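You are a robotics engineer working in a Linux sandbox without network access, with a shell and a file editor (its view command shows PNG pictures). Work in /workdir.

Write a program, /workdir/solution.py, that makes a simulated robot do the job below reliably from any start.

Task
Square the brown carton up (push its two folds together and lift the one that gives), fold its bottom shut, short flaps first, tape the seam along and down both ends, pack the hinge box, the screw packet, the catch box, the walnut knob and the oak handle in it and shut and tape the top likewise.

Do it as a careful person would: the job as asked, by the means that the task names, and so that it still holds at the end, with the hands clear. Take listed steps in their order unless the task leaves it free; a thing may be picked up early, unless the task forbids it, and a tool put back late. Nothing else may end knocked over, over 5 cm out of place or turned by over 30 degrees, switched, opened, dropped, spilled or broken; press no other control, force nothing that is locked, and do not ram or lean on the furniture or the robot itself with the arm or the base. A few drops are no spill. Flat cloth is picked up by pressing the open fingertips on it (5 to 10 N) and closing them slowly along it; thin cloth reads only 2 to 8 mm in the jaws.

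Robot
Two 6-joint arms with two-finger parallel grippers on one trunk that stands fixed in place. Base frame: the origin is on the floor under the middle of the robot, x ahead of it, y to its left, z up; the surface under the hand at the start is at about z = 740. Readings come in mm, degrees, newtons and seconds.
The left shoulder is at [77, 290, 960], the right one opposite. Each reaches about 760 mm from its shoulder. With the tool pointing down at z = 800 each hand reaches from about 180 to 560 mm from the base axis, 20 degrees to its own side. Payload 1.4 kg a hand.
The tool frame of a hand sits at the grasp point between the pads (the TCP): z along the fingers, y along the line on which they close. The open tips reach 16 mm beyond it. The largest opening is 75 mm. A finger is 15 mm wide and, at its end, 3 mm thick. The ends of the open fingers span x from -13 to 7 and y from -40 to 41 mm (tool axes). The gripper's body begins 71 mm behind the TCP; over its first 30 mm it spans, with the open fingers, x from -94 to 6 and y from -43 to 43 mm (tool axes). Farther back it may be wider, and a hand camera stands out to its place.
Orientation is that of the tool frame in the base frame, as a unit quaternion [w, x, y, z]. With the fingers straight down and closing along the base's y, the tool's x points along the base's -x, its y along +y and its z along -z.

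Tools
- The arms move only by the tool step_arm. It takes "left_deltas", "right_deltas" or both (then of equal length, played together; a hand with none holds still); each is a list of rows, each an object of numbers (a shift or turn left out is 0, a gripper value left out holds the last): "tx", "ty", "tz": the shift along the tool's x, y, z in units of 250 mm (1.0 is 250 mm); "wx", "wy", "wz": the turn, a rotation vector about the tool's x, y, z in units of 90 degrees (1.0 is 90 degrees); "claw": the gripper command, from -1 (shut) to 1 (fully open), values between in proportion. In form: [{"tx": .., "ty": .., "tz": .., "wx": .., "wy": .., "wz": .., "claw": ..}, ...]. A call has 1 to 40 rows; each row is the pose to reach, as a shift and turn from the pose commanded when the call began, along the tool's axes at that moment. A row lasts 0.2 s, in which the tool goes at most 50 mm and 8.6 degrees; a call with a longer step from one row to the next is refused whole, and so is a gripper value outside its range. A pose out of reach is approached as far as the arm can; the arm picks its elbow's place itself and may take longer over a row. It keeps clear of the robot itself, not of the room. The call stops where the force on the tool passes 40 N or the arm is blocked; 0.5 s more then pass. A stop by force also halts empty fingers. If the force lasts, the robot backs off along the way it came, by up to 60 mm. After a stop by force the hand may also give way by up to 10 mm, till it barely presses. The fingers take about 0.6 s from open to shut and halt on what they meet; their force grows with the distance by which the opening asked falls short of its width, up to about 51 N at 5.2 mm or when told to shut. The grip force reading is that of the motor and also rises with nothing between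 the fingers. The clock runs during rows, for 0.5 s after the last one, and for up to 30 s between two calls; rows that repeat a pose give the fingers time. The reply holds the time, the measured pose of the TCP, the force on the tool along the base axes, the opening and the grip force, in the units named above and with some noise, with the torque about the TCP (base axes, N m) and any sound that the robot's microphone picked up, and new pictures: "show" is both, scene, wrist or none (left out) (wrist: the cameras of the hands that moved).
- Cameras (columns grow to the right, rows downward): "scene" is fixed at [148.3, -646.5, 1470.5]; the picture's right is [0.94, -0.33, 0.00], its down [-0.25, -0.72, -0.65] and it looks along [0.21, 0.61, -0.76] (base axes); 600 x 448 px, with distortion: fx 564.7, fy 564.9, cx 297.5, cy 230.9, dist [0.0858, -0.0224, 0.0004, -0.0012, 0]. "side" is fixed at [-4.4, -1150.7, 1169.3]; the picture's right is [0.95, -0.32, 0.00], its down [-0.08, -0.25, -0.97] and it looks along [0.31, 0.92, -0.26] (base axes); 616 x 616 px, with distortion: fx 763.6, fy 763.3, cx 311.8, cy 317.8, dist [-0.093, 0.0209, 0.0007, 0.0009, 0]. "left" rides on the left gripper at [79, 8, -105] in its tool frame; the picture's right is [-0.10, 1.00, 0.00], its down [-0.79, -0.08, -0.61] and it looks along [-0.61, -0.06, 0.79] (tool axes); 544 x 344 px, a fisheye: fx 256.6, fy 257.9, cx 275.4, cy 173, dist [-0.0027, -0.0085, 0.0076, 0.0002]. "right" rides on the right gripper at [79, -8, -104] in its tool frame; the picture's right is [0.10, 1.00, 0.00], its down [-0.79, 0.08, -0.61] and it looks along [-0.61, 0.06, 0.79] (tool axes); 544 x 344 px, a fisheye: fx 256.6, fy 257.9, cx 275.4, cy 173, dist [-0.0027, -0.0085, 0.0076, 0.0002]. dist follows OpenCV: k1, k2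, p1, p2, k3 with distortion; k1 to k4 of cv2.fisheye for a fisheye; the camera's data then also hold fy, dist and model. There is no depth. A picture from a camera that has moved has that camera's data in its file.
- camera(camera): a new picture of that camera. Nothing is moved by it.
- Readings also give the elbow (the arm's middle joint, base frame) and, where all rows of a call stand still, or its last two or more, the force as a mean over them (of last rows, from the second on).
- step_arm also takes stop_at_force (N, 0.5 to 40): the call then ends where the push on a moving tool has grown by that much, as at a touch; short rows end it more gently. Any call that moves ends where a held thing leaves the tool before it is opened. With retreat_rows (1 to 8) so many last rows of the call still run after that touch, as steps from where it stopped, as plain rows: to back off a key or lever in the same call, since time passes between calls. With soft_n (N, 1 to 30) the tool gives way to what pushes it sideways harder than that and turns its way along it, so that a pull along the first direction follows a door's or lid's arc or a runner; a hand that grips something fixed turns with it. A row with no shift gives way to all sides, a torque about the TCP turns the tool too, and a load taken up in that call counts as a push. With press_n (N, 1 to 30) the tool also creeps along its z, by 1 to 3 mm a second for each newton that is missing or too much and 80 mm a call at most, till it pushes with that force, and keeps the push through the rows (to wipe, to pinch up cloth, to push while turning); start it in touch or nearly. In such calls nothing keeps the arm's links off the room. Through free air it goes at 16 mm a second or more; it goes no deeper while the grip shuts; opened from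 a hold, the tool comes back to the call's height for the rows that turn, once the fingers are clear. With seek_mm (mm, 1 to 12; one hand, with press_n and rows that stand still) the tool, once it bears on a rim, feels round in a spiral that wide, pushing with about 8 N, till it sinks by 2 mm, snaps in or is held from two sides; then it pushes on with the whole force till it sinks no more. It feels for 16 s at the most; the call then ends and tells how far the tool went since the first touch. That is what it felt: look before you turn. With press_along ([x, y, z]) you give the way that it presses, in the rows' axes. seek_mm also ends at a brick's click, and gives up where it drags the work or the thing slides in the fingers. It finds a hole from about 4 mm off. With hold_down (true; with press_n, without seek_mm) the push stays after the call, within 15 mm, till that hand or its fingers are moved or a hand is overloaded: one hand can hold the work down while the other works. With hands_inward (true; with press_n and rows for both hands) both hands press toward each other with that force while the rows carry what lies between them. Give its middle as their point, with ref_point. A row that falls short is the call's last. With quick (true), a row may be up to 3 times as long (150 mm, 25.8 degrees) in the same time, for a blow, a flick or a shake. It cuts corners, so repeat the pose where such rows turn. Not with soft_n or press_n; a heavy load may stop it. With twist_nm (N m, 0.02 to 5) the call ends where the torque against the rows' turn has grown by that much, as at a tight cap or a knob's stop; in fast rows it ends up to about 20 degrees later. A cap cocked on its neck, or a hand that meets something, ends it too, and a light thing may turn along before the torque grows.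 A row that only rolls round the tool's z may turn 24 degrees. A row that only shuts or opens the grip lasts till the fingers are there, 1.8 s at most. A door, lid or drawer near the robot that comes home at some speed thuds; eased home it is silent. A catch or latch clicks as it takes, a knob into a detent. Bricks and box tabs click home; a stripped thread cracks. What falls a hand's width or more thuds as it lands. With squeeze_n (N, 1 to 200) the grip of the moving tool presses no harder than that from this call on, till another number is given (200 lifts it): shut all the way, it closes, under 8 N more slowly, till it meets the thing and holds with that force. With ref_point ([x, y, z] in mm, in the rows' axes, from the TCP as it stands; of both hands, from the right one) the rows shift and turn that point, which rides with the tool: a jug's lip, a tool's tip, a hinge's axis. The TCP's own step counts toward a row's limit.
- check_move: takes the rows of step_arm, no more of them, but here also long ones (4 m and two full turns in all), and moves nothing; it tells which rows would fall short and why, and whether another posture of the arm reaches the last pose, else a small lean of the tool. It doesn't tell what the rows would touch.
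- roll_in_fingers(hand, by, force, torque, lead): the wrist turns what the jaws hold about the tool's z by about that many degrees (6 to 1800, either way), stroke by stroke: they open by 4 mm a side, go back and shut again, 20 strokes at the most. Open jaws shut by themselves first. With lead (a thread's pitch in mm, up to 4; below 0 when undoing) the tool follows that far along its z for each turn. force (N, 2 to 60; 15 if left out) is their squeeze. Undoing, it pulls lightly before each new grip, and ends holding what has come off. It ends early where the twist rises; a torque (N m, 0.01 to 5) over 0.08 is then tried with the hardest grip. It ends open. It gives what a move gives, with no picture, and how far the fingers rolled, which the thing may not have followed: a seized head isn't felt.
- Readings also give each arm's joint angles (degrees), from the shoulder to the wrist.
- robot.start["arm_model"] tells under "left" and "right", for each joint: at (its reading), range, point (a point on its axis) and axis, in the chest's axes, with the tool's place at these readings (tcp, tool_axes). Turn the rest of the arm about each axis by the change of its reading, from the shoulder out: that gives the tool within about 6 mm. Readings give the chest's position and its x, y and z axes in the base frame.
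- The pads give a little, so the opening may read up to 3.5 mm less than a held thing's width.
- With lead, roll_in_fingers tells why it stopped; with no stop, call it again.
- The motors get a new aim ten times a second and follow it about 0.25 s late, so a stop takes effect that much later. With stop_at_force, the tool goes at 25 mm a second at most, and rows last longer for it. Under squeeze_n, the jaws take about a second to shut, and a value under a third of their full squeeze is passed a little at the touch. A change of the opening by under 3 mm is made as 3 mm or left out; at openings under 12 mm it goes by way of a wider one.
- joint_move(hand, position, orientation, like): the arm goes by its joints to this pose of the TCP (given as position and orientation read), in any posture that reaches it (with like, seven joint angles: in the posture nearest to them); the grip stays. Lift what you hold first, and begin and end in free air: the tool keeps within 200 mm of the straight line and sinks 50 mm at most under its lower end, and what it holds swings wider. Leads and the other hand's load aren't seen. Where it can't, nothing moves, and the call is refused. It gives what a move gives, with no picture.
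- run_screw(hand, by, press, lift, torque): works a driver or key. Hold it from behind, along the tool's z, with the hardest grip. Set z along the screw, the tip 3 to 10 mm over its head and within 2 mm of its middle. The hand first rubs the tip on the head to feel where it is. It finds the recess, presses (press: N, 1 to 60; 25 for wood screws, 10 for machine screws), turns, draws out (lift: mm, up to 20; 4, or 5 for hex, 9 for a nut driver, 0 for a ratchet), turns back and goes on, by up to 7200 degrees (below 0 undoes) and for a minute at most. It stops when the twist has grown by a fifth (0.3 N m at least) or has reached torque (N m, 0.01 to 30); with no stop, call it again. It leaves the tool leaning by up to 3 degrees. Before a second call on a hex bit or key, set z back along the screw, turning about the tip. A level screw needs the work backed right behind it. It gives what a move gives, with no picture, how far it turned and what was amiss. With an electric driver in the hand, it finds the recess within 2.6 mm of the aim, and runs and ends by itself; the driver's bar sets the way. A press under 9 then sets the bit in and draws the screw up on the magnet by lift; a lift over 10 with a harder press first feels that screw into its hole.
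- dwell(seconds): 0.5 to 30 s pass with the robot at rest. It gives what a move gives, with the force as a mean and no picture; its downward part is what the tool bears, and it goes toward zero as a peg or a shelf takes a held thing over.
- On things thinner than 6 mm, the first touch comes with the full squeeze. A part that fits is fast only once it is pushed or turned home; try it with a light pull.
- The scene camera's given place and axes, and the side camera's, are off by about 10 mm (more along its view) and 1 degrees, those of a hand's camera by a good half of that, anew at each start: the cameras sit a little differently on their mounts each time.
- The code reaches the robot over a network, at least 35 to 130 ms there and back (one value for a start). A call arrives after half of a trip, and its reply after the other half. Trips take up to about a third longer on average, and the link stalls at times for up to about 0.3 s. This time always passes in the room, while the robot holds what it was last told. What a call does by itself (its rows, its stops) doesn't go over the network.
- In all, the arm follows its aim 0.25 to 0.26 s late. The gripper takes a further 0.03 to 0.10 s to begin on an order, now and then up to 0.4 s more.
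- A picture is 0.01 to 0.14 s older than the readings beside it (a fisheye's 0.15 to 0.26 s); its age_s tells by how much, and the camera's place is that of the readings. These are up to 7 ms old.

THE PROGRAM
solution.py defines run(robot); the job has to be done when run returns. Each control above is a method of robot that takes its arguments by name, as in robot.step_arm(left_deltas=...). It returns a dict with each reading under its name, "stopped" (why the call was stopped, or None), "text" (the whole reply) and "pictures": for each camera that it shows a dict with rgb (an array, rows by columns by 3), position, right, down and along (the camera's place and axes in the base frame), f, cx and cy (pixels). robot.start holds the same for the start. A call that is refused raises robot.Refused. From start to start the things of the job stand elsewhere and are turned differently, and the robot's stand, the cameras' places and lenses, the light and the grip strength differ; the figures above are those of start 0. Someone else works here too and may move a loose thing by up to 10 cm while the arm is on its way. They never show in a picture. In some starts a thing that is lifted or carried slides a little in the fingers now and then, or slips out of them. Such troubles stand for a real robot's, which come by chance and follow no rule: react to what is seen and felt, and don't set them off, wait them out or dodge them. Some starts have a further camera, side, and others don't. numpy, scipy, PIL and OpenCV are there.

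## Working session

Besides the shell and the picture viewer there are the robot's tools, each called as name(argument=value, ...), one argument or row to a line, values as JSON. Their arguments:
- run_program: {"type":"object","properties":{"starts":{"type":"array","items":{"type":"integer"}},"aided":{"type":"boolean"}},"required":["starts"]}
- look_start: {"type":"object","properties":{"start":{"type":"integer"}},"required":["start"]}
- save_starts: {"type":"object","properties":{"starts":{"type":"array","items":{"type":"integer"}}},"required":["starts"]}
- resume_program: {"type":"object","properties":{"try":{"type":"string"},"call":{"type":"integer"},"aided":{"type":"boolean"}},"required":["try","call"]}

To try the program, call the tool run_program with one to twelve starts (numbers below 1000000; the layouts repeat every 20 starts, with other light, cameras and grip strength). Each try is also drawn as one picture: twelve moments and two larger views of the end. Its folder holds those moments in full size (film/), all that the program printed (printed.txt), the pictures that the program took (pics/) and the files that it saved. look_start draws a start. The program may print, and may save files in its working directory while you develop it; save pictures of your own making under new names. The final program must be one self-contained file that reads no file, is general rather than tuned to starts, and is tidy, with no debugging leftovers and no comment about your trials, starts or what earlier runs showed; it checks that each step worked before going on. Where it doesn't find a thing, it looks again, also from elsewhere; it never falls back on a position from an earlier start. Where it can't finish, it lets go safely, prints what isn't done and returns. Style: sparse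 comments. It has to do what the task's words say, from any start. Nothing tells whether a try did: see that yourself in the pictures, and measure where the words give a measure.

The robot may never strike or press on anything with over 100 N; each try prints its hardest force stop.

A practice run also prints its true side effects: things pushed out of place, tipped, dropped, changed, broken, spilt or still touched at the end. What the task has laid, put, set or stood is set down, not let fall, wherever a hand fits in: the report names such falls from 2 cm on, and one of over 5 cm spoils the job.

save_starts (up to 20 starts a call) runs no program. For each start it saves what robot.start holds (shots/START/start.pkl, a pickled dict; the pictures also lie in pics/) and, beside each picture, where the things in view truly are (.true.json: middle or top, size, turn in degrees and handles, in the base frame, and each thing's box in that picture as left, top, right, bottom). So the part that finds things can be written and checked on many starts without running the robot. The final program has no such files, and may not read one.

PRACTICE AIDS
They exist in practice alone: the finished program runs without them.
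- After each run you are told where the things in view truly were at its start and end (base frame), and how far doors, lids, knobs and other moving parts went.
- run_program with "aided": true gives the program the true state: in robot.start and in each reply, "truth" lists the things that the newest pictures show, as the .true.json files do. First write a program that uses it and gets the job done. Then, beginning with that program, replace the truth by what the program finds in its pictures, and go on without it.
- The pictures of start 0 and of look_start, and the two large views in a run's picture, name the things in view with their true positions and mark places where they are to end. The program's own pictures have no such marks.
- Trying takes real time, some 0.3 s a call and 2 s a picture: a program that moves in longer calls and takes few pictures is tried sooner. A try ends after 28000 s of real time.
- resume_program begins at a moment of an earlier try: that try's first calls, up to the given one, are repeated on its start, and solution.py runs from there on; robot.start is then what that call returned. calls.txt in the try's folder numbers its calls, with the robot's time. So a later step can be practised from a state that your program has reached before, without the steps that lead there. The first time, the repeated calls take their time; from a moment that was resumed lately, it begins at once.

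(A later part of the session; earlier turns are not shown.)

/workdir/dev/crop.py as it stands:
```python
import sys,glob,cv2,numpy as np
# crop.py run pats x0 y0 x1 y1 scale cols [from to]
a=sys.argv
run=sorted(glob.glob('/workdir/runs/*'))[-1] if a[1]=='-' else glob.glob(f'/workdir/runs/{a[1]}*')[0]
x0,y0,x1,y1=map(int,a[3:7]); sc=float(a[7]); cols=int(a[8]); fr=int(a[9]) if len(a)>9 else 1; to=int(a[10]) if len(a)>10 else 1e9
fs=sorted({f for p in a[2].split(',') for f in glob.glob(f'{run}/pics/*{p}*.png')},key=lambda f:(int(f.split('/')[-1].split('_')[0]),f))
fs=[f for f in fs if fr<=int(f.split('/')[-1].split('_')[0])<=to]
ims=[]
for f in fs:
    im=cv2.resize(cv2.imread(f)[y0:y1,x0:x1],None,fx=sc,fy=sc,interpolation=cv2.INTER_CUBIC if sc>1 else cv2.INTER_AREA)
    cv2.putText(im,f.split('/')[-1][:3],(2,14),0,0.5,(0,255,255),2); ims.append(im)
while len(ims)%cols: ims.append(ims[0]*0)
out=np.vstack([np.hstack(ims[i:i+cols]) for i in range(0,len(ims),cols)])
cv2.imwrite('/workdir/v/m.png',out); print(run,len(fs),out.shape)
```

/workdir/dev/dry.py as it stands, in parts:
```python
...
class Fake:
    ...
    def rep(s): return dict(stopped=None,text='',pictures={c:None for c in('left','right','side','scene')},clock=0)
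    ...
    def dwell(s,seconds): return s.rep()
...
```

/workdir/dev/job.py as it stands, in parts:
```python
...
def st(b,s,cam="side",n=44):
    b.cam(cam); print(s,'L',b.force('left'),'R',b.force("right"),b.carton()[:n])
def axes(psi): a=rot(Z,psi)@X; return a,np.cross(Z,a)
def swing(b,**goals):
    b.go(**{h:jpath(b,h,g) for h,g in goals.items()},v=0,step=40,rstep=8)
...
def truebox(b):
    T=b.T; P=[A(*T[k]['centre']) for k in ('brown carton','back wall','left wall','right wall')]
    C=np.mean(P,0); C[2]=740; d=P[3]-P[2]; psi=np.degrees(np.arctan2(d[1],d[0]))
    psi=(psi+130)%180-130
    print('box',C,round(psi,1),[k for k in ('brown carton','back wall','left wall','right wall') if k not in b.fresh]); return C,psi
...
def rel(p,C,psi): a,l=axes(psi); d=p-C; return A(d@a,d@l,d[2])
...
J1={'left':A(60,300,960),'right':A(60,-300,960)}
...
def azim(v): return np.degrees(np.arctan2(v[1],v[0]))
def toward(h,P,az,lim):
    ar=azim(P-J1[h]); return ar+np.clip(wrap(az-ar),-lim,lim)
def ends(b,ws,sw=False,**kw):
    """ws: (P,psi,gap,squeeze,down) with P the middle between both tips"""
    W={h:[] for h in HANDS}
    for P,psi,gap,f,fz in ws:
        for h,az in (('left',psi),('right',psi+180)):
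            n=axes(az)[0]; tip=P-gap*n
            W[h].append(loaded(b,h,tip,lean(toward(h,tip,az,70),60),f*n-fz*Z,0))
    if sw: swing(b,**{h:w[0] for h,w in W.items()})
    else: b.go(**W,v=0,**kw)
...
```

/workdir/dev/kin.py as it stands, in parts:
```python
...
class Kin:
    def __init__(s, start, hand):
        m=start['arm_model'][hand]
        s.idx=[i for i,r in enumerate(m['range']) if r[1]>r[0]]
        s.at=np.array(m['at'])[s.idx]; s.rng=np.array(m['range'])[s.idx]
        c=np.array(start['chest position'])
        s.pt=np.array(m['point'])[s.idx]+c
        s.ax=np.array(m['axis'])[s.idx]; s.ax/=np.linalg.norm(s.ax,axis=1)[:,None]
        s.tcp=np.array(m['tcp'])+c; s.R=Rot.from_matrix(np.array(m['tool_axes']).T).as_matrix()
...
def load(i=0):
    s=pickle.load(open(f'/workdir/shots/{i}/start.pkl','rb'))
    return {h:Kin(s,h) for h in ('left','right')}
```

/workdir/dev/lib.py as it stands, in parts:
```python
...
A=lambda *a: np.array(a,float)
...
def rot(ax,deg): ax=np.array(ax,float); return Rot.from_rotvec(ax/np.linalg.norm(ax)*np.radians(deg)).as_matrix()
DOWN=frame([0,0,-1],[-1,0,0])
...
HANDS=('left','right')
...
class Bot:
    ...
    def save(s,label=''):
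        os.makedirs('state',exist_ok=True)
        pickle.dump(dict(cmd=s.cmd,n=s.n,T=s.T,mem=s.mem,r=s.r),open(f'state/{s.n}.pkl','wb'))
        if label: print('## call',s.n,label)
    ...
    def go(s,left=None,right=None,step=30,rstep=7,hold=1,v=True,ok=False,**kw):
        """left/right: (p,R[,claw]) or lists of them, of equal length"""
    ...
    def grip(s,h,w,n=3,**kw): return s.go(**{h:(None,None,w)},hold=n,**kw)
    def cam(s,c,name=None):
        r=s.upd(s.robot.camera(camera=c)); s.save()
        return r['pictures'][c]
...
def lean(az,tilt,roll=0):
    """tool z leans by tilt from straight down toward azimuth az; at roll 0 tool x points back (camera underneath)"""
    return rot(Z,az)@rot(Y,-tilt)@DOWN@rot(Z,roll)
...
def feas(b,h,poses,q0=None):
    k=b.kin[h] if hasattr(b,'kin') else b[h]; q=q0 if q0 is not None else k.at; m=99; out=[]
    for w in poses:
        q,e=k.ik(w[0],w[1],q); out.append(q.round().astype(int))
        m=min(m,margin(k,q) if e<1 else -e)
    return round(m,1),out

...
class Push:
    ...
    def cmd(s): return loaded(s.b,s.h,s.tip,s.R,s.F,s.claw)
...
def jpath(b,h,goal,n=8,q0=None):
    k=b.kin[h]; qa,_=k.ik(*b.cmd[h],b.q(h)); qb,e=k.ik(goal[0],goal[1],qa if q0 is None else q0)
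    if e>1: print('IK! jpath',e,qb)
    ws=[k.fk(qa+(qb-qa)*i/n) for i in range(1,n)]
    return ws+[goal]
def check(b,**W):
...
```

View /workdir/v/m.png

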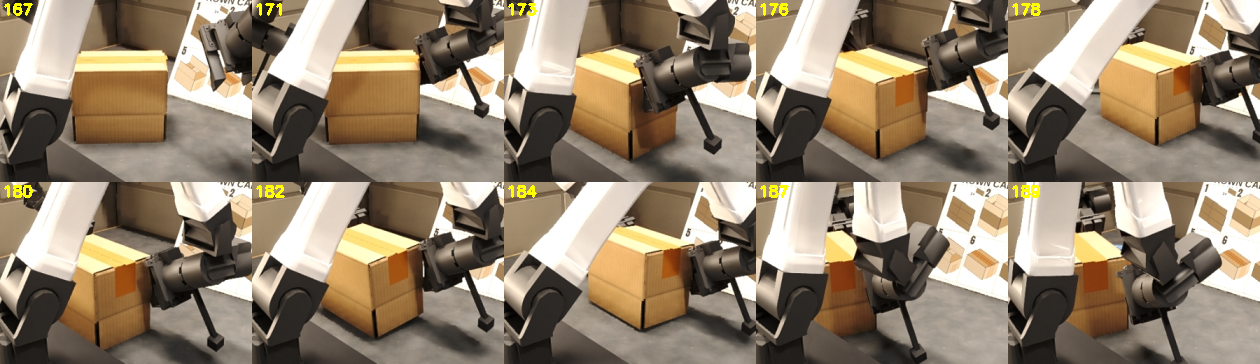

